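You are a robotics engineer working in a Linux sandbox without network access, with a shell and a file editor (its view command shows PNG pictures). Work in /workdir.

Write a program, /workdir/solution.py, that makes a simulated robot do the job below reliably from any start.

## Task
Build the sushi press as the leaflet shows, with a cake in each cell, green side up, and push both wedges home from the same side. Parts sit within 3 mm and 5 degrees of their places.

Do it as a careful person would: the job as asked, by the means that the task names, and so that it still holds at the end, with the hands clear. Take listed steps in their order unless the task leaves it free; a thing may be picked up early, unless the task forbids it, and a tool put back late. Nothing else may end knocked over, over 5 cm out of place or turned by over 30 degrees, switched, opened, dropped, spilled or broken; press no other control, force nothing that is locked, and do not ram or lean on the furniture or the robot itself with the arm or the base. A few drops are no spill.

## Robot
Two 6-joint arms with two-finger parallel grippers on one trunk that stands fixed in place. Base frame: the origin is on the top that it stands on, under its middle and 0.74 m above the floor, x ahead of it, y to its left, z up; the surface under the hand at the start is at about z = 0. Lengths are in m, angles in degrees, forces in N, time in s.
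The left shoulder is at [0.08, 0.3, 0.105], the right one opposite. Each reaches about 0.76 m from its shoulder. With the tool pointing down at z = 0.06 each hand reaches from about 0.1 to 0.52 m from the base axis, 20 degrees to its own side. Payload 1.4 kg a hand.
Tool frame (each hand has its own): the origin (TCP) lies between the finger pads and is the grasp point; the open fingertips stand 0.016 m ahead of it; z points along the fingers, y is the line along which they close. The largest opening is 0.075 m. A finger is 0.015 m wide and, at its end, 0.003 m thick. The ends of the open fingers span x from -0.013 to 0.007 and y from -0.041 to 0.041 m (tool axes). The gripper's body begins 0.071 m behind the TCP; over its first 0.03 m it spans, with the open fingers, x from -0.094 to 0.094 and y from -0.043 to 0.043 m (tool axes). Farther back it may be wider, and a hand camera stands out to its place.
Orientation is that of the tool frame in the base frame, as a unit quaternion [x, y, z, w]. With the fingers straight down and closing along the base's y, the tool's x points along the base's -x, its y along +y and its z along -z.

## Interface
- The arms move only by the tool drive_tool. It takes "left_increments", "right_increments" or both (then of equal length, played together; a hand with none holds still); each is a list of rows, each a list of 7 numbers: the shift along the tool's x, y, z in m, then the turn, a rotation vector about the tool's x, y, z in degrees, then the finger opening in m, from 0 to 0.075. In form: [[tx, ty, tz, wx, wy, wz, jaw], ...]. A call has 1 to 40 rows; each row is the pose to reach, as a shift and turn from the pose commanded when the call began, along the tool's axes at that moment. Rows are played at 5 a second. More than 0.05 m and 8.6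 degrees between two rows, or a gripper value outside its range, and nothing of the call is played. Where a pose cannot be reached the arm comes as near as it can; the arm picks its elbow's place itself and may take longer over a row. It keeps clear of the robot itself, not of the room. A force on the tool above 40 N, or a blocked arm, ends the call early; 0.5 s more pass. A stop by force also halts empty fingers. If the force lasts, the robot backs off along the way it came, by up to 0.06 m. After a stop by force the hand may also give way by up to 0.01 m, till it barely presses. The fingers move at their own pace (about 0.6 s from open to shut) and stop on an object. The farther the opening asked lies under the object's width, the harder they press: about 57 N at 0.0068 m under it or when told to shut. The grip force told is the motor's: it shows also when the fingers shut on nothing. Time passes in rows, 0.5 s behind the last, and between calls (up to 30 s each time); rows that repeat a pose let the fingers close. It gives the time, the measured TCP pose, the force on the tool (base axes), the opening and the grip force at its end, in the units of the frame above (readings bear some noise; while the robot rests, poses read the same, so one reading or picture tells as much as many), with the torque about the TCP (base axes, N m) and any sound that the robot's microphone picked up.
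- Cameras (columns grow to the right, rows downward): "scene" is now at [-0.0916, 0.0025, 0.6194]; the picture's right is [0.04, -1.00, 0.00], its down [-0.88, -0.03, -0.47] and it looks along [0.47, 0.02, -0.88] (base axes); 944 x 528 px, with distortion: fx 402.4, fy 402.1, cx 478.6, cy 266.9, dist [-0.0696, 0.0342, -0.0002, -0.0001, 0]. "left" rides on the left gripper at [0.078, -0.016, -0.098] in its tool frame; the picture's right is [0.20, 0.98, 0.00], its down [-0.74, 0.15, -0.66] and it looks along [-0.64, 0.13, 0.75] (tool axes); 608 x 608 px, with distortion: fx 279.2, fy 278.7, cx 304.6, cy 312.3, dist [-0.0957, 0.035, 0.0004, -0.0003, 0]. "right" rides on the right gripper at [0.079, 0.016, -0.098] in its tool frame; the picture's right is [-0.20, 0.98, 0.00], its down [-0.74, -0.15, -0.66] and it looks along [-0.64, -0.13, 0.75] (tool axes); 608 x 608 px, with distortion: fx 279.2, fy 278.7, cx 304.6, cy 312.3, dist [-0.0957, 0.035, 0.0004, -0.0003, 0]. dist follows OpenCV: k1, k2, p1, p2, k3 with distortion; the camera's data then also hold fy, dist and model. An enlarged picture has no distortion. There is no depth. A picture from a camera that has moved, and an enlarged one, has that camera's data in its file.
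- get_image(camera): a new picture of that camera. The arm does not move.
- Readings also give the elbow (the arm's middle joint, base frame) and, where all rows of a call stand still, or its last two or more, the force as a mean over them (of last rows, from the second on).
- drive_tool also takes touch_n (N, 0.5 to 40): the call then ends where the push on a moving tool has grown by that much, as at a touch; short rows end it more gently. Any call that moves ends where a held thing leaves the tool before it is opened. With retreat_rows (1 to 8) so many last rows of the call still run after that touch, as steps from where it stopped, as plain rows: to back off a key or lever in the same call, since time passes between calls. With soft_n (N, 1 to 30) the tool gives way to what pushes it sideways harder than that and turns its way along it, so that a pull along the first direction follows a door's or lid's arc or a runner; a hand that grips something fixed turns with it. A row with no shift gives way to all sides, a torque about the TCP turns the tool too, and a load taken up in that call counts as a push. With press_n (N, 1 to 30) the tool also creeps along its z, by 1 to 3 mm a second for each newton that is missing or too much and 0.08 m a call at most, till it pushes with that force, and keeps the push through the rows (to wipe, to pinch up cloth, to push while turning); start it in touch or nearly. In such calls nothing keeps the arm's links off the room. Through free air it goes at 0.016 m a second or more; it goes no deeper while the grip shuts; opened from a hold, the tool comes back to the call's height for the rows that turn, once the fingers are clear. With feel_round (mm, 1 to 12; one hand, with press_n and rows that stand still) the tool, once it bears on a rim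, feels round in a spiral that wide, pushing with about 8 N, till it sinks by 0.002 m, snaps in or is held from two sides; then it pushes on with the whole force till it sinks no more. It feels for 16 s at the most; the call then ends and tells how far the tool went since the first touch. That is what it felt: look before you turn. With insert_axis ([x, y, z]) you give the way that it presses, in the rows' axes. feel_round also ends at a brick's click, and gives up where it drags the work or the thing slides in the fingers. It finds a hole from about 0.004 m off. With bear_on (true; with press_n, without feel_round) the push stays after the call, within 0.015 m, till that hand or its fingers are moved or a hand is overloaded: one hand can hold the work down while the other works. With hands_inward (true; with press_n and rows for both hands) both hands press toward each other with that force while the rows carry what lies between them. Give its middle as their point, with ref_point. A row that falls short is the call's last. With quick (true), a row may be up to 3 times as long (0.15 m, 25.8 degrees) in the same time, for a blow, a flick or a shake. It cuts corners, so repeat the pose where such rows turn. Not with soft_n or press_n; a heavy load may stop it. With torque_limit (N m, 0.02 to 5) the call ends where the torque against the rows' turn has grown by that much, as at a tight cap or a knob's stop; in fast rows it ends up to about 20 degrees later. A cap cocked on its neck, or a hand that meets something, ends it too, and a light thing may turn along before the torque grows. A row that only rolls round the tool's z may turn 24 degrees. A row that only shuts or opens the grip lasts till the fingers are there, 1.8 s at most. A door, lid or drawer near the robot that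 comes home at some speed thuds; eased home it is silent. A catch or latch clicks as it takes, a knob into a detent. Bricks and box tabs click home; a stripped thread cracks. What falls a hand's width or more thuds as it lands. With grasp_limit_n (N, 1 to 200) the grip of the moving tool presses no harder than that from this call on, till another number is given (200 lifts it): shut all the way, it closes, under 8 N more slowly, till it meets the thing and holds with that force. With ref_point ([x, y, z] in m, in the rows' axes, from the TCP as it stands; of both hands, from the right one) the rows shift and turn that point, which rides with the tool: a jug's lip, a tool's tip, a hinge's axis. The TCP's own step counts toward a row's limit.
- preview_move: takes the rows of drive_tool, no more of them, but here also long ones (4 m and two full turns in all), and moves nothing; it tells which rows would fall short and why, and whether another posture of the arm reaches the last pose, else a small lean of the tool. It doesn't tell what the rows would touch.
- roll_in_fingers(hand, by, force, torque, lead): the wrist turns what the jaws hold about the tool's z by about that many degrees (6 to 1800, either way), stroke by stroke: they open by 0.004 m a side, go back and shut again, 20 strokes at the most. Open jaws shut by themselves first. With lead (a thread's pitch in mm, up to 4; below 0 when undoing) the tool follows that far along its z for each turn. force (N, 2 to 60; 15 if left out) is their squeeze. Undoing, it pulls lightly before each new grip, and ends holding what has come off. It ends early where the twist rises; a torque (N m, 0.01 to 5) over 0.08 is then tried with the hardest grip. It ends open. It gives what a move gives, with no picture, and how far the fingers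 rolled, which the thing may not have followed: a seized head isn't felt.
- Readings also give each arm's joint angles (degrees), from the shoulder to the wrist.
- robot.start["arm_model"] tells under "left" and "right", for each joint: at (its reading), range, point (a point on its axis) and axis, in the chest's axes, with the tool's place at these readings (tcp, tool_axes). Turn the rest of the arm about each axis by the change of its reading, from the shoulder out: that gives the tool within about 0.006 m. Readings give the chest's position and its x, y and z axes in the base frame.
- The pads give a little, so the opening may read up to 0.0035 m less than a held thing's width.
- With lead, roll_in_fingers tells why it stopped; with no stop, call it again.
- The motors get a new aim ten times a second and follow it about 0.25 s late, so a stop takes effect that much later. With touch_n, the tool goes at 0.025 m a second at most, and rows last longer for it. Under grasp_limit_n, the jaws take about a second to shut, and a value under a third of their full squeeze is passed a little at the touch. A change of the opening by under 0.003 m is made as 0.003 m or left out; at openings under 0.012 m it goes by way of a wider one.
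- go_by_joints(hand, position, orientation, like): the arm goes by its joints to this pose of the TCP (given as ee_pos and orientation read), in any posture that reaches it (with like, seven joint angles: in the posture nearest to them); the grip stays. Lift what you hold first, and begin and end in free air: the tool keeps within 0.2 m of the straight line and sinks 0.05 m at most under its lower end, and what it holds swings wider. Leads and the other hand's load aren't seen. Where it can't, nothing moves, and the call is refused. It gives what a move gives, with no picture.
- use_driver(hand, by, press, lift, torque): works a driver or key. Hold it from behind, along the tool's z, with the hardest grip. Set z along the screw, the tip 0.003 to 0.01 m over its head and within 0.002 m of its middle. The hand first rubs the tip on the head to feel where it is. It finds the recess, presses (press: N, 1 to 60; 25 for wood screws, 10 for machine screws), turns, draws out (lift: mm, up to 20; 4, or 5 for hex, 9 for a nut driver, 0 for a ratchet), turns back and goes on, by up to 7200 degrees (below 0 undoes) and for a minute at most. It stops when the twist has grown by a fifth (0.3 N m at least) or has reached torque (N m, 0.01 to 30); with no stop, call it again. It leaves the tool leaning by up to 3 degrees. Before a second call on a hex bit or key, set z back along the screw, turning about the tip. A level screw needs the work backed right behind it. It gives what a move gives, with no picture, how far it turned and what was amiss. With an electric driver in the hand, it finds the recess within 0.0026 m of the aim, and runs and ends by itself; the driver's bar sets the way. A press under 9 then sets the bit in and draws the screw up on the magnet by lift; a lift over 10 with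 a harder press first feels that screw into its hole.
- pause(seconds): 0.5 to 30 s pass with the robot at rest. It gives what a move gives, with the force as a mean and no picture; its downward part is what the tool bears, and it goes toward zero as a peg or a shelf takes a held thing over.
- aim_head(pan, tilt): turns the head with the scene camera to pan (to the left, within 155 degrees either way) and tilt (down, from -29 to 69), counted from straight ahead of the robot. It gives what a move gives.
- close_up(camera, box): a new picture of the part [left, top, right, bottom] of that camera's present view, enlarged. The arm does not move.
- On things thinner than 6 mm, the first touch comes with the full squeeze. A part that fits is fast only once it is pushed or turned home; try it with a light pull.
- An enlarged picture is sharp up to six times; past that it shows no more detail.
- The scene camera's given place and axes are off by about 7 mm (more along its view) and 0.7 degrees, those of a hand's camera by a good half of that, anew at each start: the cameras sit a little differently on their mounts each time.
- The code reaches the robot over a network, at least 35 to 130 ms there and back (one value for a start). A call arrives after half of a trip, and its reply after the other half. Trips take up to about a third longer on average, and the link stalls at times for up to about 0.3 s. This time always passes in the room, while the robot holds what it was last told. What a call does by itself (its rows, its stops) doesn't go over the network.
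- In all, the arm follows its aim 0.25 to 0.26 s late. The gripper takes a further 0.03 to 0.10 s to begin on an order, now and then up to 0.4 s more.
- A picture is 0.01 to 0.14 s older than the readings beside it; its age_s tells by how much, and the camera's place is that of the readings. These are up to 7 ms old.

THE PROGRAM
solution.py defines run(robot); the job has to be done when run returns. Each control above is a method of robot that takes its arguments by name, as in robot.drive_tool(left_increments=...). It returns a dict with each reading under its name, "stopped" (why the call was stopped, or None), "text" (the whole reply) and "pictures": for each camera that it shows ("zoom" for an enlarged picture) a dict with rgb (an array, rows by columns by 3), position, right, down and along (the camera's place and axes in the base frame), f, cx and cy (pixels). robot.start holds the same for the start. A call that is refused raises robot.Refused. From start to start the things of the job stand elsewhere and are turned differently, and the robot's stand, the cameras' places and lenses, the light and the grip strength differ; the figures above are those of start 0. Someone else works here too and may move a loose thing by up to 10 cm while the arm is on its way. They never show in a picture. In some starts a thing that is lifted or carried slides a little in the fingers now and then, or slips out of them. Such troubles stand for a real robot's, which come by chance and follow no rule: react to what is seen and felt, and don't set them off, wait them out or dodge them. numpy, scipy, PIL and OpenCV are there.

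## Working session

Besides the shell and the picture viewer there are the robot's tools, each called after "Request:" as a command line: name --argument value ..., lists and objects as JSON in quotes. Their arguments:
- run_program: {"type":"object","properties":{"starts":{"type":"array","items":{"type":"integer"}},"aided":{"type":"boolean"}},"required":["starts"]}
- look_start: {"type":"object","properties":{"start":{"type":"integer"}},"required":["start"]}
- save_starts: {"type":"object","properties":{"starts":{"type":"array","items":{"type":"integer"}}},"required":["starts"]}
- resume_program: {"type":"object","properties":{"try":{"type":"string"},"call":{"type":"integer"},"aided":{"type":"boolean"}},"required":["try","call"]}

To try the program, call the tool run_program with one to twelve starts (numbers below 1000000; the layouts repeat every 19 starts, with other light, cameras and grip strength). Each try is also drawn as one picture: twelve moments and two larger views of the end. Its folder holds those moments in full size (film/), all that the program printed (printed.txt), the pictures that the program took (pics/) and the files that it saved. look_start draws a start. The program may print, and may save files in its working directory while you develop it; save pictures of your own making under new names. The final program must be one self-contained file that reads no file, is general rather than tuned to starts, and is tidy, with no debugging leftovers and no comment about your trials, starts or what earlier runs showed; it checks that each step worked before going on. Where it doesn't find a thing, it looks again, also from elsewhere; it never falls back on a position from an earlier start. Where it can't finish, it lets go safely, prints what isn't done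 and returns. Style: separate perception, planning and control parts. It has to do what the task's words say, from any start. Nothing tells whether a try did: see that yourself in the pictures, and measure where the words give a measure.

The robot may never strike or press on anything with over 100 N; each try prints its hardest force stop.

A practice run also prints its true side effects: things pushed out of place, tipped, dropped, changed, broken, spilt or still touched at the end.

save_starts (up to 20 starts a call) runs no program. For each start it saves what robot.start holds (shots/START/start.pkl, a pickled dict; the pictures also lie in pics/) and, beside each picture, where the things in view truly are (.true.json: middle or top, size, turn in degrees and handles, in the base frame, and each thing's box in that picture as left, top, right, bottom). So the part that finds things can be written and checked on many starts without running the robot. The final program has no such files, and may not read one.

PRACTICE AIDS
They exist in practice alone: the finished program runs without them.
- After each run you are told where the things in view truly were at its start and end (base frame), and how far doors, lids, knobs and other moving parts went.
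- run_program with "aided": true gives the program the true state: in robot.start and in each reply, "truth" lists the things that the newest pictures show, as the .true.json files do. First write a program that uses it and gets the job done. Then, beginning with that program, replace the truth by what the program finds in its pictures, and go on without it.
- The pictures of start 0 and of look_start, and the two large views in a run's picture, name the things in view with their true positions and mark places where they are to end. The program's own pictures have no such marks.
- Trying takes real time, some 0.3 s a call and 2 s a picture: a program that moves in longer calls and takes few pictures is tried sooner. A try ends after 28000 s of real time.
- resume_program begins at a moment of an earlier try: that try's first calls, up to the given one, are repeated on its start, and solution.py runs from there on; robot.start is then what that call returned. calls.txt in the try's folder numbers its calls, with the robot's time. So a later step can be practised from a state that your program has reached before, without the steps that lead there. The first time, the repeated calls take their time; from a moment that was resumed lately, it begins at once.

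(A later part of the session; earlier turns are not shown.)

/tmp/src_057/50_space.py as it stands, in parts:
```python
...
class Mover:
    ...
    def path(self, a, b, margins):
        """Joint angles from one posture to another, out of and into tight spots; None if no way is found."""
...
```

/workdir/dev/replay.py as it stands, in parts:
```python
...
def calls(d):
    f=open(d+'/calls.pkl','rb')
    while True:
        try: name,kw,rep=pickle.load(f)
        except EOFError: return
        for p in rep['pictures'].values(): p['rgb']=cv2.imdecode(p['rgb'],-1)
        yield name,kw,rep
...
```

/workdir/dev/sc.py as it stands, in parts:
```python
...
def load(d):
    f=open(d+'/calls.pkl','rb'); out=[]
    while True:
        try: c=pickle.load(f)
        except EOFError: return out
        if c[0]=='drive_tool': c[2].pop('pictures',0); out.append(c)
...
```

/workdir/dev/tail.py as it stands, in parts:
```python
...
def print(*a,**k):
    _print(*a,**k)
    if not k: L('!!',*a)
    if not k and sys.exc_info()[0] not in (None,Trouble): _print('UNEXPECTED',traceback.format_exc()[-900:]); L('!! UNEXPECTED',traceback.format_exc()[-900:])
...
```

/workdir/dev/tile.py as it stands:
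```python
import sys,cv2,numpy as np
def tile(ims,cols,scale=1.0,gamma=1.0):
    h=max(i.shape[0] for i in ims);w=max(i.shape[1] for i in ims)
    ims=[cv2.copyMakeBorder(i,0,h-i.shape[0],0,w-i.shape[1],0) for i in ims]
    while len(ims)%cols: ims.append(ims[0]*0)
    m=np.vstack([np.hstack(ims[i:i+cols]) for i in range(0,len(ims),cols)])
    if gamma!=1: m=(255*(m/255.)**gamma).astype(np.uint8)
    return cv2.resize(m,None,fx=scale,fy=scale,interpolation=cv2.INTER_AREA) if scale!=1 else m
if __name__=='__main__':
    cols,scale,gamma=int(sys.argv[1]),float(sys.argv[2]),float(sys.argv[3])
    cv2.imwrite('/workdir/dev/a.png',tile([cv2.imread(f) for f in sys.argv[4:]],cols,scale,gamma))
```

```bash
cd /workdir; cat src/32_search.py | sed -n 1,301p
```

```text
# ======================================================================================
# Perception: searching pictures for things
# ======================================================================================
MAIN_MATERIAL = {'base': PALE, 'mould board': BOARD, 'cake board': BOARD, 'cake': GREEN, 'bar': ORANGE, 'wedge': DARK}
SEARCH_ROUNDS = (('base',), ('mould board', 'cake board'), ('long wall', 'lid', 'bar', 'cake'),
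                 ('end wall', 'divider'), ('wedge',))
BOARDS, CROSS_WALLS = SEARCH_ROUNDS[1], SEARCH_ROUNDS[3]
# Colours are matched to plain shapes, of which no part hides another.
PLAIN_SHAPES = {**SHAPES, 'cake': Shape([block(both(22.3), both(24.6), zs, material)
                                         for zs, material in (((0, 23), RICE), ((23, 29), GREEN))], 2 * MM)}
# Turns about its middle that leave a thing's outline much the same.
LOOK_ALIKES = {**dict.fromkeys(('long wall', 'end wall', 'divider'), [OVERTURNED]),
               'cake': [turn(Z, 90 * DEG)], 'wedge': [ON_END, inverse(ON_END)]}


class Body(Node):
    """A thing on the table, with the poses in which it was set down and the grips (tool poses) that failed on it.

    Of a cross wall, `thickness` sums up what speaks for an end wall (above 0) or for a divider.
    Of a held cake, `grain` is how its rice looked.
    """
    rested, failed_grips, thickness, grain = (), (), 0.0, None

    def __init__(self, kind, T):
        super().__init__(T, SHAPES[kind])
        self.kind, self.agreement, self.support, self.quality = kind, 0.0, 0.0, 0.0

    def middle(self):
        return apply(self.T, self.shape.centre)

    def corners(self):
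        return apply(self.T, self.shape.corners)

    def look_alikes(self):
        middle = pose(self.shape.centre)
        return [self.T @ middle @ flip @ inverse(middle) for flip in LOOK_ALIKES.get(self.kind, ())]

    def level_spread(self, shifts, turns):
        """A covariance with deviations along and round the world's axes, at the thing's middle."""
        return spread(shifts, turns, inverse(self.T) @ pose(self.middle()))


class Ground:
    """The height of what is known to stand on the table."""

    def __init__(self, bodies):
        self.bodies = list(bodies)

    def height(self, spots):
        spots = np.c_[np.asarray(spots)[:, :2], np.zeros(len(spots))]
        eye, heights = np.r_[spots[:, :2].mean(0), 100.0], np.zeros(len(spots))
        for body in self.bodies:
            heights = np.maximum(heights, eye[2] * (1 - body.shape.entry(body.T, eye, spots)[0]))
        return heights

    def lift(self, body, eye):
        """Draws a body toward the eye till it no longer sinks into the ground; False if there was no need."""
        points, toward = apply(body.T, body.shape.face_points), (eye - body.middle()) / (eye - body.middle())[2]
        for rise in np.arange(14) * MM:
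            raised = points + rise * toward
            if (self.height(raised) - raised[:, 2] > 1.5 * MM).mean() < 0.02:
                body.T = moved(body.T, (rise + MM * (rise > 0)) * toward)
                return rise > 0
        return False

    def resting_prior(self, body, slack, twist):
        """Keeps a body flat on what is under it, unless that is uneven. It may slide by slack (mm) and twist."""
        middle, up = body.middle(), body.T[:3, np.abs(body.T[2, :3]).argmax()]
        lean = skew(up * np.sign(up[2])) @ Z
        level = pose(middle, rotation(lean)) @ pose(-middle) @ body.T
        corners = apply(level, body.shape.corners)
        bottom = corners[:, 2].min()
        feet = corners[corners[:, 2] < bottom + 3 * MM]
        heights = self.height(np.vstack([middle, feet + 0.08 * (middle - feet)]))
        if np.ptp(heights) < 2 * MM and np.linalg.norm(lean) < 7 * DEG and abs(heights[0] - bottom) < 12 * MM:
            play = 3 if body.kind == 'wedge' else 0.5
            return Prior(body, body.level_spread((slack, slack, 0.6), (play, play, twist)),
                         moved(level, (heights[0] - bottom) * Z))
        play = min(8.0, 0.3 / body.shape.radius)
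        return Prior(body, body.level_spread((slack + 1, slack + 1, 4), (play, play, twist)))


class Evidence:
    """How each pixel of a view speaks for or against a material.

    What is explained says nothing, but a cake may lie on the press.
    Of the boards, the parts that may lie on them say nothing.
    """

    def __init__(self, view, explained, of_boards):
        self.view = view
        press = [body for body in explained if body.kind == 'base' or body.carrier in explained]
        cakes = [body for body in explained if body.kind == 'cake']
        cake_like = cv2.blur(view.chances[..., GREEN] + view.chances[..., RICE], (5, 5)) > 0.6
        strange = cake_like & view.covered(press, 2 * MM) & ~view.covered(cakes, 4 * MM)
        self.free = ~view.covered(explained, 2 * MM) | strange
        chances = view.chances.copy()
        if of_boards:
            self.free &= chances[..., [PALE, ORANGE, GREEN]].sum(-1) < 0.5
            chances[..., BOARD] += chances[..., DARK]
        self.free[[0, -1]], self.free[:, [0, -1]] = False, False
        self.within, self.beside = (np.vstack(np.moveaxis(layers, -1, 0) * self.free)
                                    for layers in ((chances + view.likeness) / 2 - 0.5, 0.5 - chances))

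    def score(self, shape, turns, spots, margin, detail):
        """For poses given as rotations and positions: how well the colours fit in the outline and just beyond it."""
        view, camera, height = self.view, self.view.camera.T, len(self.free)
        turns, spots = camera[:3, :3].T @ turns, apply(inverse(camera), spots)
        eyes = np.float32(-(spots[:, None] @ turns)[:, 0])
        lens = np.array([[view.focal[0], 0, view.middle[0]], [0, view.focal[1], view.middle[1]], [0, 0, 2]])
        turns, spots = np.float32(lens @ turns), np.float32(spots @ lens.T)

        def facing(points, normals):
            return eyes @ np.float32(normals.T) - np.float32((points * normals).sum(1))

        def mean(layers, points, materials, weights):
            u, v, w = (spots[:, k, None] + turns[..., k, :] @ np.float32(points.T) for k in range(3))
            w = np.maximum(w, np.float32(1e-3))
            values = cv2.remap(layers, u / w, np.clip(v / w, 0, height - 1) + np.float32(materials * height),
                               cv2.INTER_NEAREST)
            return np.einsum('ij,ij->i', values, weights) / (weights.sum(1) + 1e-9)

        points, normals = shape.face_points[:detail], shape.face_normals[:detail]
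        inside = mean(self.within, points, shape.face_materials[:detail], np.maximum(facing(points, normals), 0))
        rim = np.nonzero(shape.convex)[0]
        rim = rim[::max(1, round(0.8 * len(rim) / detail))]
        points, normals = shape.points[rim], shape.normals[rim]
        outline = np.float32(facing(points, normals[:, 0]) * facing(points, normals[:, 1]) < 0)
        outward = normals.sum(1) / np.linalg.norm(normals.sum(1), axis=1, keepdims=True)
        return inside + mean(self.beside, points + margin * outward, shape.flank_materials[rim, 0], outline)

    def seeds(self, kind, height, ground, zone, spacing, sharper):
        """Spots of the zone where a thing's middle, at that height, would show near pixels of its colour."""
        view = self.view
        coloured = (view.chances[..., MAIN_MATERIAL.get(kind, PALE)] > 0.5) & self.free
        coloured = cv2.morphologyEx(coloured.astype(np.uint8), cv2.MORPH_OPEN, np.ones((2, 2), np.uint8))
        grid = np.stack(np.meshgrid(*[np.arange(low, high, spacing) for low, high in zone], [0.0]), -1).reshape(-1, 3)
        grid = grid[view.inside(view.project(grid + height * Z), -60)]
        for other in sharper:
            grid = grid[~other.inside(other.project(grid + height * Z), 50)]
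        if not len(grid) or not coloured.any():
            return grid[:0]
        grid[:, 2] = ground.height(grid)
        on_press = grid[:, 2] > (SLAB_TOP + 2) * MM
        if on_press.any():
            grid[on_press, 2] = np.max([ground.height(grid[on_press] + k * 8 * MM * X) for k in range(-3, 4)], axis=0)
        away = cv2.distanceTransform(1 - coloured, cv2.DIST_L2, 3)[..., None] * 2
        pixels, depth = view.project(grid + height * Z), np.linalg.norm(grid - view.camera.T[:3, 3], axis=1)
        reach = {'base': 12, 'cake': 22, 'mould board': 70, 'cake board': 70}.get(kind, 3) * MM
        return grid[view.inside(pixels) & (view.look_up(away, pixels, 0) * depth / view.focal[0] < reach)][:30000]

    def sightings(self, kind, ground, zone, most, sharper):
        """The poses that the colours suggest where no sharper view shows, each with its score."""
        shape, rng, found = PLAIN_SHAPES[kind], np.random.default_rng(0), []
        spacing = 15 * MM if kind in BOARDS else 10 * MM if kind == 'base' else 5.5 * MM
        margin, step = 0.6 * spacing, min(15 * DEG, 2 * spacing / shape.radius)
        for rest, turns in RESTS.get(kind, [(UPRIGHT, 0)]):
            T = lying(kind, rest)
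            coloured = apply(T, shape.face_points[shape.face_materials == MAIN_MATERIAL.get(kind, PALE)])
            seeds = self.seeds(kind, np.median(coloured[:, 2]), ground, zone, spacing, sharper)
            if not len(seeds):
                continue
            yaws = np.arange(0, math.pi if kind != 'wedge' and abs(rest[2, 2]) > 0.9 else 2 * math.pi, step)
            scores = np.array([self.score(shape, P[:3, :3], seeds + P[:3, 3], margin, 64)
                               for P in (turn(Z, yaw) @ T for yaw in yaws)])
            for _ in range(most):
                i, j = np.unravel_index(scores.argmax(), scores.shape)
                if scores[i, j] < 0.2:
                    break
                spot, yaw = seeds[j], yaws[i]
                for width, slip in ((0.6, 0), (0.15, 0.3), (0.25, 0)):
                    spots = spot + rng.normal(size=(120, 3)) * width * spacing * np.array([1, 1, 0])
                    spots += np.outer(rng.normal(size=120) * slip * shape.radius, (math.cos(yaw), math.sin(yaw), 0))
                    angles = yaw + rng.normal(size=120) * width * step
                    spins = Rotation.from_rotvec(np.outer(angles, Z)).as_matrix()
                    tried = self.score(shape, spins @ T[:3, :3], spots + spins @ T[:3, 3], 0.6 * margin, 150)
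                    spot, yaw = spots[tried.argmax()], angles[tried.argmax()]
                found.append((float(tried.max()) - 0.03 * (turns > 0), kind, lying(kind, rest, spot, yaw)))
                alike = np.abs(np.angle(np.exp(2j * math.pi * (yaws - yaws[i]) / (yaws[-1] + step)))) < 50 * DEG
                alike |= kind == 'cake'
                scores[np.ix_(alike, np.linalg.norm(seeds - seeds[j], axis=1) < 0.45 * shape.radius)] = -1
        return found


def overlap(a, b):
    """Whether two bodies claim the same space."""
    def inside(one, other):
        points = apply(inverse(other.T) @ one.T, one.shape.face_points)
        return ((points > other.shape.low - 2 * MM) & (points < other.shape.high + 2 * MM)).all(1).mean()
    return max(inside(a, b), inside(b, a)) > 0.25


def times_refuted(body, refuted):
    return sum(other.kind == body.kind and overlap(body, other) for other in refuted)


def rate(body, views, known, ground, score, slack=2):
    """Fits a sighted body to the pictures' edges, on what is under it, and notes how good a find it is."""
    for _ in range(2):
        prior = ground.resting_prior(body, slack + 0.02 * body.shape.radius / MM,
                                     np.clip(0.25 / body.shape.radius, 2.2, 6.0))
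        body.agreement, number, _ = locate([(view, body) for view in views], known + [body], prior, 2)
        if body.agreement < 0.3 or not ground.lift(body, views[0].camera.T[:3, 3]):
            break
    body.quality = (0.75 * body.agreement + 0.25 * score) * number / (number + 8)
    body.support = support(body.agreement, number)
    return body


def aslant(body, views, known):
    """A body like one that fits poorly lying flat, fitted as if it leant on something."""
    rival, lean = Body(body.kind, moved(body.T, 3 * MM * Z)), min(14.0, 0.75 / body.shape.radius)
    prior = Prior(rival, rival.level_spread((3, 3, 4), (lean, lean, 4)))
    rival.agreement, number, _ = locate([(view, rival) for view in views], known + [rival], prior, 4)
    rival.support = support(rival.agreement, number)
    return rival if rival.agreement > max(body.agreement + 0.1, 0.6) and rival.support > body.support else body


def end_shift(body, views, bodies, reach):
    """The shift along a long thing that brings its ends to where they show. Its long edges would agree anywhere."""
    start, pairs, gains = body.T, [(view, body) for view in views], {}
    for along in np.arange(-reach, reach + MM, 2 * MM):
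        body.T = start @ shift(x=along)
        gains[along] = support(*agreement(trace_all(pairs, bodies, 4, 2000), 2.0)) - abs(along) / (4 * MM)
    body.T = start
    return shift(x=max(gains, key=gains.get))


def examine(body, score, views, known, ground, least):
    """The best fit for a sighting: as it was sighted, shifted along itself, turned into a look-alike, or leaning."""
    rate(body, views, known, ground, score)
    if body.kind in ('long wall', 'lid', 'bar') and 0.33 < body.agreement < 0.7 and abs(body.T[2, 0]) < 0.5:
        if body.agreement < 0.5:
            rate(body, views, known, ground, score, slack=7)
        slid = Body(body.kind, body.T @ end_shift(body, sharpest(views, body), known + [body], 50 * MM))
        body = max(body, rate(slid, views, known, ground, score), key=lambda b: b.support)
    if body.kind == 'cake' and score > 0.55 or body.agreement > 0.35:
        twins = [rate(Body(body.kind, T), views, known, ground, score) for T in body.look_alikes()]
        body = max([body] + twins, key=lambda b: b.support)
    if body.kind in RESTS and body.quality < least and body.agreement > 0.3 and score > 0.5:
        body = aslant(body, views, known)
        body.quality = least + 0.02 if body.agreement > 0.7 else 0.0
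    return body


def search(wanted, views, known, zone, least=0.5, refuted=()):
    """Looks for things, given as {kind: how many}, that the known bodies don't explain. Gives the new bodies.

    The last view is the widest; large things are sighted in that one alone, small ones in the first that shows them.
    A find counts less where the like of it has been refuted before.
    """
    ground, sightings = Ground(b for b in known if b.kind in ('base',) + BOARDS or b.carrier in known), []
    of_boards = bool(wanted.keys() & BOARDS)
    for number, view in enumerate(views):
        evidence = Evidence(view, [b for b in known if b.kind not in BOARDS or of_boards], of_boards)
        for kind, count in wanted.items():
            large = SHAPES[kind].radius > 75 * MM
            if not large or view is views[-1]:
                earlier = [] if large else views[:number]
                sightings += evidence.sightings(kind, ground, zone, count + 3 + 3 * of_boards, earlier)
    tried, fitted = [], []

    def worth_trying(score, body):
        rivals = [(s, other) for s, other in tried if overlap(body, other)]
        twin = any(other.kind == body.kind and np.less(distance(body.T, other.T @ flip), (10 * MM, 20 * DEG)).all()
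                   for _, other in rivals for flip in symmetries(body.kind))
        if rivals:
            return not twin and len(rivals) < 6 and score > rivals[0][0] - 0.2
        clear = [b for b in best_of(fitted, wanted) if b.kind == body.kind and b.quality > least + 0.12]
        return len(clear) < wanted[body.kind]

    waiting = [(score, Body(kind, T)) for score, kind, T in sorted(sightings, key=lambda s: -s[0]) if score > 0.3]
    for score, body in waiting * 2:  # Twice: a find that kept a sighting out may have been displaced.
        if body.agreement or not worth_trying(score, body):
            continue
        tried.append((score, Body(body.kind, body.T)))
        body = examine(body, score, views, known, ground, least)
        on_end = body.kind == 'end wall' and abs(body.T[2, 0]) > 0.9
        body.quality -= (times_refuted(body, refuted) + 1.5 * on_end) / 10
        if body.quality > least:
            fitted.append(body)
    return best_of(fitted, wanted)


def sharpest(views, body):
    """The first of the views that shows all of a body, as a list."""
    return [next((view for view in views if view.inside(view.project(body.corners())).all()), views[-1])]


def best_of(bodies, wanted):
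    chosen = []
    for body in sorted(bodies, key=lambda b: -b.quality):
        if sum(b.kind == body.kind for b in chosen) < wanted[body.kind] and not any(overlap(body, b) for b in chosen):
            chosen.append(body)
    return chosen


def symmetries(kind):
    return [np.eye(4)] if kind == 'wedge' else [np.eye(4), turn(Z, math.pi)]
```

```bash
cd /workdir; cat dev/off.py; sed -n '/^def locate/,/^def [a-k]/p' src/30_vision.py | head -70; cat src/34_world.py | sed -n 1,75p
```

```text
# offline access to the snapshots of a run with the present code
import sys,os,glob,pickle; sys.path.insert(0,'/workdir')
os.environ['REPLAY']='1'; os.makedirs('/tmp/off',exist_ok=True); os.system('rm -rf /tmp/off/ov'); os.chdir('/tmp/off')
for f in sorted(glob.glob('/workdir/src/*.py'))+['/workdir/dev/tail.py']: exec(compile(open(f).read(),f,'exec'))
from dev.pics import *; from dev.tile import tile
_SNAP[0]=False; _log=sys.stdout
class Fake:
    def __init__(s,calls): s.calls=calls
    def close_up(s,**kw):
        _n[0]+=1; c=s.calls[_n[0]-s.first]; assert c[0]=='close_up',c[0]
        _truth[0]=c[2].get('truth') or _truth[0]
        return dict(c[2],pictures={'zoom':pic(c)})
    class Refused(Exception): pass
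def states(run,tags,pick=lambda n:True,start=''):
    d=sorted(glob.glob('/workdir/runs/%s*%s'%(run,start)))[0]; calls=load(run,start); fake=Fake(calls); sn=_snaps(d)
    fake.first=sn[0][0] if calls[0][2]['time_s']>0 else 0
    for n,tag,data in sn:
        if tag in tags.split() and pick(n):
            job,extra,truth=_unsnap(data,fake); _job[0]=job; _truth[0]=truth; _n[0]=n-(tag in('fit_held','fit_press'))
            yield n,tag,job,extra
def show(files,cols=4,scale=.62): cv2.imwrite('/workdir/dev/a.png',tile([cv2.imread(f) for f in files],cols,scale))
def locate(pairs, bodies, prior, count=3):
    """Finds one node within its prior; gives the agreement, the number of edge points and the covariance."""
    node, results = prior.node, []
    for T in proposals(pairs, bodies, prior, count):
        node.T = T
        refine(pairs, bodies, [prior], 7)
        traces, covariances = refine(pairs, bodies, [prior], 4)
        share, number = agreement(traces)
        results.append((share - 0.002 * prior.cost(), share, number, covariances[node], node.T))
    _, share, number, covariance, node.T = max(results, key=lambda r: r[0])
    return share, number, covariance


# ======================================================================================
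# Perception: what is known of the table
# ======================================================================================
# How far a part in its place may show from it: along, across and above (mm), and turned (degrees).
PLAY = {'long wall': ((2, 2, 1.3), 4), 'end wall': ((2, 2, 2), 4), 'divider': ((2, 2, 2), 4), 'cake': ((7, 7, 9), 9),
        'lid': ((2.5, 2.5, 3), 4), 'bar': ((3, 3, 3), 4), 'wedge': ((1.5, 0.8, 1.5), 3.8)}
# The wedges go 1.75 mm deeper than the leaflet draws them, so that their heavy heads cannot tip them off the bar.
WEDGE_Y = -6 + 1.75


class Slot:
    """A part's place in the base's frame, as the leaflet shows it.

    Counted in mm from there along `way`, the part is well outside at `clear` and meets its neighbours at `entry`.
    Where the fingers have no room, it may be let go short of its place by one of `drops`.
    """

    def __init__(self, name, kind, position, across, clear, entry, drops=(0,), way=Z):
        self.name, self.kind, self.way, self.body, self.visit, self.moves = name, kind, way, None, None, 0
        self.local = pose(np.array(position) * MM) @ turn(Z, 90 * DEG * across)
        self.clear, self.entry, self.drops = clear * MM, entry * MM, np.array(drops) * MM

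    def poses(self, base, out=0.0):
        """The equivalent poses of the part, that far out of its place."""
        return [base.T @ moved(self.local, out * self.way) @ flip for flip in symmetries(self.kind)]

    def pose_for(self, base, body):
        return min(self.poses(base), key=lambda T: distance(T, body.T)[1])

    def offset(self, base, body):
        """How the body lies against its place: the shift of its middle in the base's frame, and its turn."""
        T = self.pose_for(base, body)
        return (body.middle() - apply(T, body.shape.centre)) @ base.T[:3, :3], distance(T, body.T)[1]

    def top(self, base):
        """The middle of the part's uppermost face, were it in its place."""
        shape = SHAPES[self.kind]
        return apply(self.poses(base)[0], shape.corners[shape.corners[:, 2] > shape.high[2] - 1 * MM].mean(0))

    def is_near(self, base, point, reach):
        return np.linalg.norm(apply(self.poses(base)[0], SHAPES[self.kind].centre) - point) < reach

    def holds(self, base, body, plays=PLAY):
        """Whether the body shows in its place, within the play that the press leaves it."""
        offset, angle = self.offset(base, body)
        offset[2] = max(offset[2], offset[2] / 2)
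        shifts, degrees = plays[self.kind]
        return body.kind == self.kind and (np.abs(offset) < np.multiply(shifts, MM)).all() and angle < degrees * DEG

    def has_taken(self, base, body):
        """The same, but a wedge need only be in its post."""
        return self.holds(base, body, {**PLAY, 'wedge': ((4, 30, 8), 25)})


def leaflet_slots():
    sides = (('left', -1), ('right', 1))
    return ([Slot(f'{name} long wall', 'long wall', (0, s * GROOVE_Y, SLAB_TOP), False, 18, 6)
             for name, s in (('far', 1), ('near', -1))]
            + [Slot(f'{name} {kind}', kind, (s * x, 0, FLOOR_TOP), True, 46, 19.4, (0, 4, 8, 12))
               for kind, x in (('end wall', END_WALL_X), ('divider', DIVIDER_X)) for name, s in sides]
            + [Slot(f'{name} cake', 'cake', (s * CELL_PITCH, 0, FLOOR_TOP), False, 46, 38, (25, 28, 31))
               for name, s in (('middle', 0),) + sides]
            + [Slot('lid', 'lid', (0, 0, 58), False, 17, 8), Slot('bar', 'bar', (0, 0, 96), False, 54, 46)]
            + [Slot(f'{name} wedge', 'wedge', (s * POST_X, WEDGE_Y, 109.8), False, 46, 34, (3.5,), unit((0, -1, 0.06)))
               for name, s in sides])


FLOOR = Shape([block(both(2000), both(2000), (-500, 0))])
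# Round the press's own part of the table nothing is looked at: the arms keep off the wall and high above the sides.
WORK_ZONE = np.array([(-0.40, 0.34), (-0.62, 0.62)])
SURROUNDINGS = Shape([block((370, 900), both(1500), (0, 900))]
                     + [block(xs, (s * 625, s * 1500), (0, top)) for s in (-1, 1)
                        for xs, top in (((-900, 400), 110), ((20, 400), 300))])
```

```bash
cd /workdir; grep "TRUE MOVE" runs/0[3-6]*/dev.txt | cut -c6-130 | awk '{print}' | grep -v "061_start87" | awk -F/ '{c[$1]++; if(c[$1]<=2) print}' | head -40; sed -n '/^def proposals/,/^def locate/p' src/30_vision.py
```

```text
034_start1/dev.txt: 532  494 #238 !! TRUE MOVE blue tea bowl [96. 32.  0.]
034_start2/dev.txt: 970  931 #451 !! TRUE MOVE sushi press base [-7. -1. 33.]
034_start2/dev.txt: 979  933 #454 !! TRUE MOVE sushi press base [ 1.  0. 11.]
034_start3/dev.txt: 326  211 #66 !! TRUE MOVE blue tea bowl [-96. -32.   0.]
034_start3/dev.txt: 462  389 #150 !! TRUE MOVE blue tea bowl [96. 32.  0.]
034_start4/dev.txt: 232  142 #41 !! TRUE MOVE blue tea bowl [-96. -32.   0.]
034_start4/dev.txt: 524  492 #191 !! TRUE MOVE blue tea bowl [96. 32.  0.]
045_start24/dev.txt: 220   60 #17 !! TRUE MOVE sushi press base [ 52. -11.   0.]
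048_start33/dev.txt: 196   56 #14 !! TRUE MOVE sushi press base [ 70. -19.   0.]
048_start35/dev.txt: 190   54 #13 !! TRUE MOVE sushi press base [-25.  10.   0.]
055_start50/dev.txt: 236   49 #12 !! TRUE MOVE sushi press base [55.  6.  0.]
055_start54/dev.txt:1110  889 #474 !! TRUE MOVE sushi press base [3. 1. 0.]
055_start55/dev.txt: 244   60 #17 !! TRUE MOVE sushi press base [ 48. -13.   0.]
055_start55/dev.txt:1327 1115 #594 !! TRUE MOVE sushi press base [4. 1. 0.]
057_start74/dev.txt: 242   65 #20 !! TRUE MOVE sushi press base [ 65. -12.   0.]
def proposals(pairs, bodies, prior, count):
    """The likeliest distinct poses of one node within its prior."""
    node, root = prior.node, np.linalg.cholesky(prior.covariance)
    traces = trace_all(pairs, bodies, 1, max(60, 360 // len(pairs)))
    if not traces:
        return [node.T]
    J = np.vstack([trace.linearise()[1][node] for trace in traces]) @ root
    reach = int(np.clip(2.8 * np.percentile(np.linalg.norm(J, axis=1), 80), 6, 90))
    for trace in traces:
        trace.measure(reach)
    strength = np.vstack([t.strength for t in traces])
    padded, rows = np.pad(strength, ((0, 0), (1, 1))), np.arange(len(J))
    rng = np.random.default_rng(0)
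    draws = rng.normal(size=(2500, 6)) * rng.uniform(0.3, 1.4, (2500, 1))
    width = max(reach / 12, 1.5)
    while True:
        falloff = -0.35 * (np.arange(-int(2 * width), int(2 * width) + 1)[None] / width) ** 2
        field = np.maximum(ndimage.grey_dilation(padded, structure=falloff), 0).astype(np.float32)
        columns = np.clip(np.rint(draws @ J.T).astype(int) + reach + 1, 0, 2 * reach + 2)
        score = field[rows, columns].mean(1) - 0.003 * (draws ** 2).sum(1)
        kept = []
        for i in np.argsort(-score)[:400]:
            if all(np.abs(J[::7] @ (draws[i] - k)).mean() > max(0.6 * width, 1.5) for k in kept):
                kept.append(draws[i])
            if len(kept) == 16:
                break
        if width <= 1.5:
            return [node.T @ from_twist(root @ k) for k in kept[:count]]
        jitter = np.linalg.cholesky(np.linalg.inv(J.T @ J / len(J) / (0.5 * width) ** 2 + 6 * np.eye(6)))
        draws = np.repeat(kept, 80, 0)
        draws += rng.normal(size=draws.shape) @ jitter.T * rng.uniform(0, 1.3, (len(draws), 1))
        width = max(width / 1.7, 1.5)


def locate(pairs, bodies, prior, count=3):
```

```bash
cd /workdir; awk '{n=substr($3,2)+0} n>=328 && n<=447' runs/061_start92/dev.txt | grep -v "  q0\.\|survey\|check False" | cut -c1-200 | head -90
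```

```text
 936  637 #328     press right True 0.62/1046 cam moved [-0.4  0.6  0.4  0.  -0.1  0.2] mount [ 3.   5.4 -0.6] sd [0.7 0.7 0.8]
 951  637 #328     seated True 0.31/122 [ 0.4 -0.2  0.1] TRUE [-0.  -0.   0.2] 1.5 deg err [ 0.1 -1.3 -0. ] yaw 91/91 tilt 2/0
 954  637 #328 PICK right cake right w50 tilt 0  jaw 68 g2.1 c1.3 drop None at [ 106.4 -159.3   33. ] 
 961  650 #333     loose cake True 0.28/235 moved [-1.7  1.2 -0.   0.2  0.  -0. ] cam [ 0.1  0.7  0.2 -0.1  0.   0. ] err [-1.6  0.1 -0.2] yaw 47/-133 tilt 0/0
 962  652 #335       drive right 4 [ 0.9 -0.1 20.9] {'touch_n': 5.0} F [0.2 0.  0.8] w 68.5   
 962  654 #335     feel_to left 0.5 [0.5 0.2 0. ] 0.3 deg
 963  654 #336       drive right 2 [0.2 0.  4. ] {'touch_n': 5.0} F [-0.9  0.1  1.1] w 68.5   
 963  655 #336     feel_to left 0.7 [ 0.5 -0.2  0.5] 0.3 deg
 964  658 #338     shut {'grasp_limit_n': 1.0} w 46.7 N 1.0
 968  665 #343     shut {'grasp_limit_n': 1.5} w 35.8 N 6.2
 969  668 #345 !! The right cake: the fingers did not close on the cake as they should.
 984  679 #353       mould board q0.76 [330.4 273.    4. ] tilt 0 
 988  679 #353 PICK right cake right w45 tilt 0  jaw 63 g2.5 c0.5 drop None at [ 113.3 -170.1   29.9] 
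 999  701 #359     loose cake True 0.62/250 moved [-0.1  2.6 -0.2 -0.1  0.5  0.5] cam [-0.1  0.6 -0.6  0.1 -0.1  0.1] err [-2.5  2.  -0.4] yaw 48/-132 tilt 1/0
1001  704 #361       drive right 4 [ 0.2  0.6 24. ] {'touch_n': 5.0} F [0.9 1.2 1.3] w 63.7   SHORT
1001  706 #361     feel_to left 6.5 [1.1 0.  6.4] 0.3 deg
1001  706 #362       drive right 3 [-0.7  1.  10.5] {'touch_n': 5.0} F [0.7 1.  1.8] w 63.7   SHORT
1001  706 #362     feel_to left 10.5 [ 1.1  0.2 10.4] 0.2 deg
1002  708 #363 !! The right cake: the fingers met something on their way to the cake.
1021  723 #371       mould board q0.76 [330.4 273.    4. ] tilt 0 
1026  723 #371 PICK right cake right w45 tilt 1  jaw 57 g1.0 c1.6 drop None at [ 102.6 -159.9   23.8] 
1036  739 #377     loose cake True 0.65/225 moved [-0.5 -0.   0.1 -0.  -1.1  0. ] cam [-0.2  0.4 -0.2  0.  -0.1  0.1] err [-3.   1.4 -0.3] yaw 48/-132 tilt 0/0
1038  741 #379       drive right 5 [ 0.3 -1.4 29.9] {'touch_n': 5.0} F [-0.4 -1.   2.3] w 52.8   SHORT
1038  742 #379     feel_to left 8.4 [-0.7 -0.4  8.4] 0.1 deg
1038  742 #380       drive right 3 [-0.1  0.2 12.4] {'touch_n': 5.0} F [ 0.7 -0.7  0.4] w 52.8   SHORT
1038  743 #380     feel_to left 12.4 [-0.7 -0.4 12.4] 0.1 deg
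1038  745 #381 !! The right cake: the fingers met something on their way to the cake.
1055  755 #389       mould board q0.76 [330.4 273.    4. ] tilt 0 
1062  755 #389 PICK right cake right w50 tilt 0  jaw 68 g2.8 c1.4 drop None at [  93.1 -168.2   32.8] 
1071  771 #394     loose cake True 0.69/218 moved [ 0.6 -0.1 -0.1  0.1  0.6 -0.2] cam [ 0.6  0.7 -0.2  0.   0.   0.1] err [-2.4  1.8 -0.3] yaw 48/-132 tilt 0/0
1073  773 #396       drive right 4 [ 0.7 -0.1 20.9] {'touch_n': 5.0} F [-0.6 -0.1 -0.2] w 67.8   
1073  774 #396     feel_to left 1.3 [-1.1 -0.1  0.7] 0.3 deg
1073  774 #397       drive right 2 [ 0.  -0.1  4.1] {'touch_n': 5.0} F [-0.3 -1.6  0. ] w 67.8   
1073  776 #397     feel_to left 1.8 [-0.3  0.5  1.7] 0.1 deg
1075  779 #399     shut {'grasp_limit_n': 1.0} w 42.9 N 0.5
1075  779 #400       drive right 4 [ -0.3   0.4 -16.2] {} F [-0.6  1.4  0.3] w 33.3 stopped in row 4 (right hand): the held thing left the tool; the comma  
1076  781 #401 !! The right cake: the cake has slipped from the fingers.
1086  784 #404     find again True [  98.4 -157.8   14.6] err [-2.6  1.2 -0.4] yaw 48/-132 tilt 0/0
1105  796 #411       mould board q0.76 [330.4 273.    4. ] tilt 0 
1110  796 #411 PICK right cake right w50 tilt 0  jaw 68 g3.0 c0.3 drop None at [ 108.2 -147.1   26.8] 
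1124  817 #417     loose cake True 0.68/219 moved [-0.   0.8  0.2  0.1  0.1  0.4] cam [ 0.3  0.9  0.4  0.1 -0.   0.1] err [-3.1  1.7 -0.2] yaw 48/-132 tilt 0/0
1126  819 #419       drive right 5 [ 1.  -0.2 26.8] {'touch_n': 5.0} F [-0.3 -0.3 -1.5] w 65.8   
1126  822 #419     feel_to left 1.4 [ 0.5 -0.5  1.2] 0.2 deg
1127  822 #420       drive right 2 [0.2 0.1 4.2] {'touch_n': 5.0} F [ 1.2  0.2 -0.1] w 66.9   
1127  823 #420     feel_to left 0.9 [-0.5  0.5  0.6] 0.2 deg
1128  826 #422     shut {'grasp_limit_n': 1.0} w 41.9 N 0.9
1135  828 #424     held True 0.64/156 moved [ 2.3  0.2  1.  -0.7 -2.7 -0.5] w 41.9 err [-2.5 -0.9  0.9] yaw 49/-132 tilt 3/6
1139  828 #425 PUT right w50 tilt 3  jaw 60 g0.0 c1.3 drop 0.031 at [328.  -77.6  87.6]
1147  836 #428     held True 0.80/183 moved [ 0.1 -0.1  3.1 -0.7 -4.6 -0.1] w 42.1 err [ 0.1 -2.9  0.4] yaw 91/-89 tilt 5/5
1151  836 #429 PUT right w50 tilt 7 cam-high jaw 60 g0.0 c1.0 drop 0.028 at [327.7 -76.5  87.5]
1155  838 #431     held True 0.83/182 moved [-0.1  0.   1.3 -0.1 -0.9 -0.2] w 42.1 err [-1.  -2.3  0.2] yaw 91/-89 tilt 1/2
1166  842 #434     held True 0.85/138 moved [  1.2  -0.3   4.3  -0.  -22.4   0.3] w 41.9 err [-1.4 -1.6  0.7] yaw 91/-89 tilt 22/20
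1169  842 #434     press right True 0.61/613 cam moved [ 0.1 -0.1  0.8 -0.2 -0.2  0. ] mount [ 3.   5.4 -0.8] sd [0.7 0.7 0.8]
1169  842 #434 !! The right cake: a pose is beyond the reach of the right arm.
1180  849 #437       drive right 21 [415.6 -11.6 -14.9] {} F [2.6 0.  0.1] w 25.8 stopped in row 13 (right hand): the held thing left the tool; the comm ['heard: thud'] 
1181  854 #438 !! The right cake: the cake has slipped from the fingers.
1184  857 #441     find again True [ 428.7 -363.8   22.7] err [ 1.7 -6.8 -0.3] yaw 13/-167 tilt 0/0
1198  864 #447       mould board q0.76 [330.4 273.    4. ] tilt 0 
1203  864 #447 PICK right cake right w45 tilt 0  jaw 63 g2.2 c0.0 drop None at [ 425.6 -350.6   34.9] 
```

```bash
cd /workdir; cat > /tmp/t.py <<'E'
import pickle,sys
run,a,b,side=sys.argv[1],int(sys.argv[2]),int(sys.argv[3]),sys.argv[4]
f=open(f'/workdir/runs/{run}/calls.pkl','rb'); k=0
while k<=b:
    name,kw,rep=pickle.load(f)
    if k>=a and name=='drive_tool':
        r=kw[side+'_increments']
        print(k,'t %.1f'%rep['time_s'],len(r),'jaw %.1f'%(r[-1][6]*1000),{x:y for x,y in kw.items() if 'incr' not in x},'w %.1f'%(1000*rep[side+'_gripper_width']),'N',rep[side+'_gripper_force'],rep[side+'_contact_force'],(rep['stopped'] or '')[:50],[l for l in rep['text'].split('\n') if 'heard' in l or 'short' in l])
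    k+=1
E
python /tmp/t.py 061_start92 336 345 right;  python /tmp/t.py 061_start92 397 402 right; python /tmp/t.py 061_start92 420 438 right; R=runs/061_start92; ls $R/ov | awk -F_ '$1>=333 && $1<=470 && $3!="survey.jpg"' | tr '\n' ' '; grep -h "shut {" runs/05[5-9]*/dev.txt runs/06*/dev.txt | awk '{for(i=1;i<=NF;i++) if($i=="N") print $(i-3), $(i-1), $(i+1)}' | sort -k3 -n -r | head -20
```

```text
336 t 654.8 2 jaw 68.0 {'touch_n': 5.0} w 68.5 N 0.1 [-0.9, 0.1, 1.1]  []
337 t 656.8 1 jaw 0.0 {'grasp_limit_n': 1.0} w 46.7 N 1.4 [0.2, 1.1, 0.1]  []
338 t 657.7 1 jaw 0.0 {'grasp_limit_n': 1.0} w 46.7 N 1.0 [-1.6, -1.0, 1.0]  []
339 t 658.7 1 jaw 67.0 {} w 66.7 N 0.1 [0.2, 0.0, 0.2]  []
340 t 661.5 1 jaw 0.0 {'grasp_limit_n': 1.5} w 41.0 N 8.2 [0.4, -0.3, 0.9]  []
341 t 662.8 1 jaw 0.0 {'grasp_limit_n': 1.5} w 36.5 N 0.9 [0.6, 0.3, 1.8]  []
342 t 664.2 1 jaw 0.0 {'grasp_limit_n': 1.5} w 35.5 N 6.3 [-0.4, -0.3, 0.7]  []
343 t 665.1 1 jaw 0.0 {'grasp_limit_n': 1.5} w 35.8 N 6.2 [-0.3, 0.3, 0.5]  []
344 t 666.1 1 jaw 68.0 {} w 67.8 N 0.0 [0.9, -0.1, -0.6]  []
345 t 668.0 5 jaw 68.0 {} w 67.8 N 0.2 [0.3, -0.1, -0.8]  []
397 t 775.6 2 jaw 68.0 {'touch_n': 5.0} w 67.8 N 0.1 [-0.3, -1.6, 0.0]  []
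398 t 778.0 1 jaw 0.0 {'grasp_limit_n': 1.0} w 42.9 N 0.5 [-0.1, -0.4, 0.7]  []
399 t 778.9 1 jaw 0.0 {'grasp_limit_n': 1.0} w 42.9 N 0.5 [-0.3, -1.0, -0.5]  []
400 t 780.6 4 jaw 0.0 {} w 33.3 N 0.1 [-0.6, 1.4, 0.3] stopped in row 4 (right hand): the held thing left []
401 t 781.4 1 jaw 0.0 {} w 21.1 N 0.0 [0.3, 0.0, -0.1]  []
402 t 783.2 5 jaw 0.0 {} w 0.6 N 0.1 [-0.6, -1.9, -1.7]  []
420 t 823.2 2 jaw 68.0 {'touch_n': 5.0} w 66.9 N 4.0 [1.2, 0.2, -0.1]  []
421 t 825.7 1 jaw 0.0 {'grasp_limit_n': 1.0} w 41.9 N 1.0 [0.3, 0.1, 0.8]  []
422 t 826.5 1 jaw 0.0 {'grasp_limit_n': 1.0} w 41.9 N 0.9 [-0.5, 0.7, 0.6]  []
423 t 827.8 3 jaw 0.0 {} w 41.9 N 1.1 [0.1, 0.4, -0.4]  []
426 t 832.0 5 jaw 0.0 {} w 42.1 N 1.7 [0.5, 0.9, -1.1]  []
427 t 835.6 15 jaw 0.0 {} w 42.1 N 2.3 [-2.6, -2.5, -2.5]  []
430 t 838.4 3 jaw 0.0 {} w 42.1 N 2.1 [-0.2, -1.3, -1.7]  []
432 t 840.4 3 jaw 0.0 {} w 42.1 N 1.8 [1.3, -0.1, 0.6]  []
433 t 841.8 4 jaw 0.0 {} w 41.9 N 1.5 [1.0, -0.5, 1.2]  []
435 t 847.4 5 jaw 0.0 {} w 41.9 N 0.7 [1.3, 2.1, 0.4]  []
436 t 849.0 5 jaw 0.0 {} w 41.9 N 0.4 [0.5, -0.1, -1.8]  []
437 t 852.6 21 jaw 0.0 {} w 25.8 N 0.0 [2.6, 0.0, 0.1] stopped in row 13 (right hand): the held thing lef ['heard: thud']
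438 t 853.5 1 jaw 0.0 {} w 13.8 N 0.1 [0.1, 0.2, 0.2]  []
333_092_loose.jpg 359_098_loose.jpg 377_104_loose.jpg 394_110_loose.jpg 404_111_again.jpg 417_117_loose.jpg 424_118_held.jpg 428_119_held.jpg 431_120_held.jpg 434_121_held.jpg 434_122_press.jpg 441_123_again.jpg 453_129_loose.jpg 460_130_held.jpg 465_131_held.jpg 468_132_held.jpg 468_133_press.jpg 40.0} 5.3 53.4
40.0} 5.3 53.2
40.0} 5.2 53.2
40.0} 5.2 53.2
40.0} 5.1 53.2
40.0} 5.3 52.9
40.0} 5.1 52.9
40.0} 5.1 52.6
40.0} 5.3 52.3
40.0} 5.0 52.3
40.0} 5.3 52.2
40.0} 5.2 52.1
40.0} 5.1 52.0
40.0} 5.3 51.7
40.0} 4.9 51.7
40.0} 5.3 51.6
40.0} 5.2 51.5
40.0} 5.1 51.4
40.0} 5.3 51.1
40.0} 5.3 51.1
```

```bash
cd /workdir; cat > /tmp/t2.py <<'E'
import pickle,sys,glob,os
out=open('/tmp/soft.txt','w')
for d in sorted(glob.glob('/workdir/runs/05[5-7]*')+glob.glob('/workdir/runs/059*')+glob.glob('/workdir/runs/061*')):
    if not os.path.exists(d+'/calls.pkl'): continue
    f=open(d+'/calls.pkl','rb'); k=-1; seq=[]; last=-9
    while True:
        try: name,kw,rep=pickle.load(f)
        except Exception: break
        k+=1
        if name=='drive_tool' and kw.get('grasp_limit_n',99)<5:
            side='left' if 'left_increments' in kw else 'right'
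            if k>last+1:
                if seq: print(d[-11:],*seq,file=out)
                seq=[k,side[0],kw['grasp_limit_n']]
            seq.append('%.1f/%.1f'%(1000*rep[side+'_gripper_width'],rep[side+'_gripper_force'])); last=k
    if seq: print(d[-11:],*seq,file=out)
E
time python /tmp/t2.py; wc -l /tmp/soft.txt; awk 'NF>6' /tmp/soft.txt | head -40; echo; awk '{m=0; for(i=5;i<=NF;i++){split($i,a,"/"); if(a[2]>m)m=a[2]} if(m>3.2) print}' /tmp/soft.txt | head -40
```

```text
423 /tmp/soft.txt
055_start50 288 r 1.0 48.5/0.9 47.5/0.4 47.5/0.5
055_start51 279 r 1.0 43.9/0.9 40.1/2.0 40.1/2.7
055_start54 289 r 1.0 41.0/3.1 40.6/2.7 40.3/2.5
055_start55 382 r 1.5 45.5/9.7 44.2/2.7 44.2/2.1
055_start56 314 l 2.0 49.6/1.6 48.8/1.4 49.0/2.0
055_start57 354 l 2.0 44.5/4.3 44.0/3.0 44.0/3.0
055_start57 400 r 1.5 44.8/3.7 44.2/2.3 44.2/2.2
055_start57 472 r 1.0 41.2/4.6 40.6/1.9 40.6/2.3
055_start64 387 r 1.5 44.8/5.9 44.1/2.4 44.1/2.4
055_start65 311 r 1.5 43.2/1.5 40.0/1.5 37.8/4.0 37.8/3.9
055_start65 373 r 1.0 41.6/6.0 40.5/1.9 40.5/2.0
055_start66 335 l 2.0 49.0/2.0 45.2/14.6 43.3/3.0 43.3/3.8
055_start67 268 r 1.0 49.1/1.3 45.2/1.9 45.2/1.8
055_start67 328 r 1.0 48.8/1.0 45.2/2.1 45.2/1.8
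055_start67 332 r 1.5 46.0/9.8 44.5/2.4 44.5/1.8
056_start49 242 l 1.5 40.3/7.3 39.6/3.0 39.6/2.5
056_start49 285 l 1.5 44.9/3.2 44.4/2.7 44.4/1.9
056_start49 343 r 1.0 49.2/1.2 42.0/4.3 41.8/4.9
056_start52 335 r 1.5 45.1/6.5 44.4/2.4 44.4/2.5
056_start52 377 r 1.5 48.3/1.2 42.3/3.8 42.3/4.7
056_start53 262 r 1.0 48.1/0.6 47.4/12.8 43.0/3.6 43.0/3.9
056_start53 326 r 1.0 46.6/8.0 45.4/1.8 45.4/2.1
056_start58 488 r 1.0 40.8/2.4 40.4/2.2 40.4/1.8
056_start59 332 r 1.0 46.6/9.1 45.1/1.7 45.1/2.5
056_start59 336 r 1.5 45.1/3.0 44.6/2.3 44.6/2.1
056_start60 257 r 1.5 46.9/1.8 43.3/3.4 43.3/3.5
056_start60 308 r 2.0 49.0/2.6 48.6/1.7 49.0/1.8 49.0/2.4
056_start60 358 r 1.5 45.7/5.7 44.4/2.3 44.4/2.8
056_start60 388 l 1.0 45.6/4.8 45.1/2.0 45.1/1.4
056_start61 281 r 1.5 44.7/3.8 44.2/2.4 44.2/2.4
056_start62 290 r 1.0 45.8/5.3 45.1/1.6 45.1/1.9
056_start63 343 r 1.5 49.0/1.6 48.6/1.2 49.0/1.9 49.0/2.0
056_start63 348 r 1.5 47.9/1.2 47.1/1.2 47.5/1.4
056_start76 299 l 1.0 44.3/1.3 41.2/21.1 38.4/4.5 38.4/4.0
056_start76 396 r 1.5 49.6/1.7 45.9/2.2 45.9/1.8
056_start76 437 r 1.5 42.2/4.2 41.8/2.4 41.8/2.5
056_start76 453 r 2.0 43.1/1.2 39.7/3.6 39.7/3.9
057_start68 327 l 1.5 48.5/1.5 44.5/2.5 44.5/1.7
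057_start69 341 r 1.5 48.4/1.7 44.8/2.3 44.6/2.6
057_start70 227 r 1.5 45.5/6.1 44.8/2.1 44.8/1.8

055_start51 341 r 1.5 45.2/3.9 44.9/2.0
055_start54 263 r 1.5 43.2/5.2 42.9/3.1
055_start54 334 l 1.5 44.2/3.3 44.2/2.9
055_start54 369 r 1.5 44.8/3.6 44.5/2.7
055_start55 382 r 1.5 45.5/9.7 44.2/2.7 44.2/2.1
055_start55 436 l 1.5 40.7/3.3 40.7/2.1
055_start57 354 l 2.0 44.5/4.3 44.0/3.0 44.0/3.0
055_start57 400 r 1.5 44.8/3.7 44.2/2.3 44.2/2.2
055_start57 472 r 1.0 41.2/4.6 40.6/1.9 40.6/2.3
055_start64 387 r 1.5 44.8/5.9 44.1/2.4 44.1/2.4
055_start65 311 r 1.5 43.2/1.5 40.0/1.5 37.8/4.0 37.8/3.9
055_start65 373 r 1.0 41.6/6.0 40.5/1.9 40.5/2.0
055_start65 377 r 1.5 38.1/4.6 38.1/4.2
055_start66 335 l 2.0 49.0/2.0 45.2/14.6 43.3/3.0 43.3/3.8
055_start67 272 r 1.5 44.9/3.6 44.9/2.5
055_start67 332 r 1.5 46.0/9.8 44.5/2.4 44.5/1.8
056_start49 242 l 1.5 40.3/7.3 39.6/3.0 39.6/2.5
056_start49 343 r 1.0 49.2/1.2 42.0/4.3 41.8/4.9
056_start52 335 r 1.5 45.1/6.5 44.4/2.4 44.4/2.5
056_start52 377 r 1.5 48.3/1.2 42.3/3.8 42.3/4.7
056_start53 262 r 1.0 48.1/0.6 47.4/12.8 43.0/3.6 43.0/3.9
056_start53 326 r 1.0 46.6/8.0 45.4/1.8 45.4/2.1
056_start58 430 r 1.0 40.4/4.1 40.2/2.2
056_start58 518 r 1.5 39.6/3.3 39.6/2.5
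056_start59 332 r 1.0 46.6/9.1 45.1/1.7 45.1/2.5
056_start59 375 l 1.0 43.4/3.9 43.4/3.3
056_start60 257 r 1.5 46.9/1.8 43.3/3.4 43.3/3.5
056_start60 313 r 2.0 47.6/3.5 47.4/3.0
056_start60 358 r 1.5 45.7/5.7 44.4/2.3 44.4/2.8
056_start60 388 l 1.0 45.6/4.8 45.1/2.0 45.1/1.4
056_start61 281 r 1.5 44.7/3.8 44.2/2.4 44.2/2.4
056_start62 290 r 1.0 45.8/5.3 45.1/1.6 45.1/1.9
056_start63 269 l 1.5 39.1/3.3 39.1/2.7
056_start63 307 r 1.5 44.8/3.8 44.8/2.2
056_start63 352 r 2.0 44.1/4.0 44.1/2.5
056_start76 299 l 1.0 44.3/1.3 41.2/21.1 38.4/4.5 38.4/4.0
056_start76 355 r 2.0 48.0/3.5 47.7/2.1
056_start76 437 r 1.5 42.2/4.2 41.8/2.4 41.8/2.5
056_start76 441 r 1.5 41.5/3.5 41.2/2.4
056_start76 450 r 2.0 40.9/3.2 40.9/3.3
real	0m13.575s
user	0m1.644s
sys	0m11.592s
```

```bash
cd /workdir; R=runs/061_start92/ov; python dev/tile.py 4 0.6 1 $R/333_092_loose.jpg $R/359_098_loose.jpg $R/394_110_loose.jpg $R/417_117_loose.jpg $R/424_118_held.jpg $R/434_121_held.jpg $R/441_123_again.jpg $R/453_129_loose.jpg && echo ok
```

```text
ok
```

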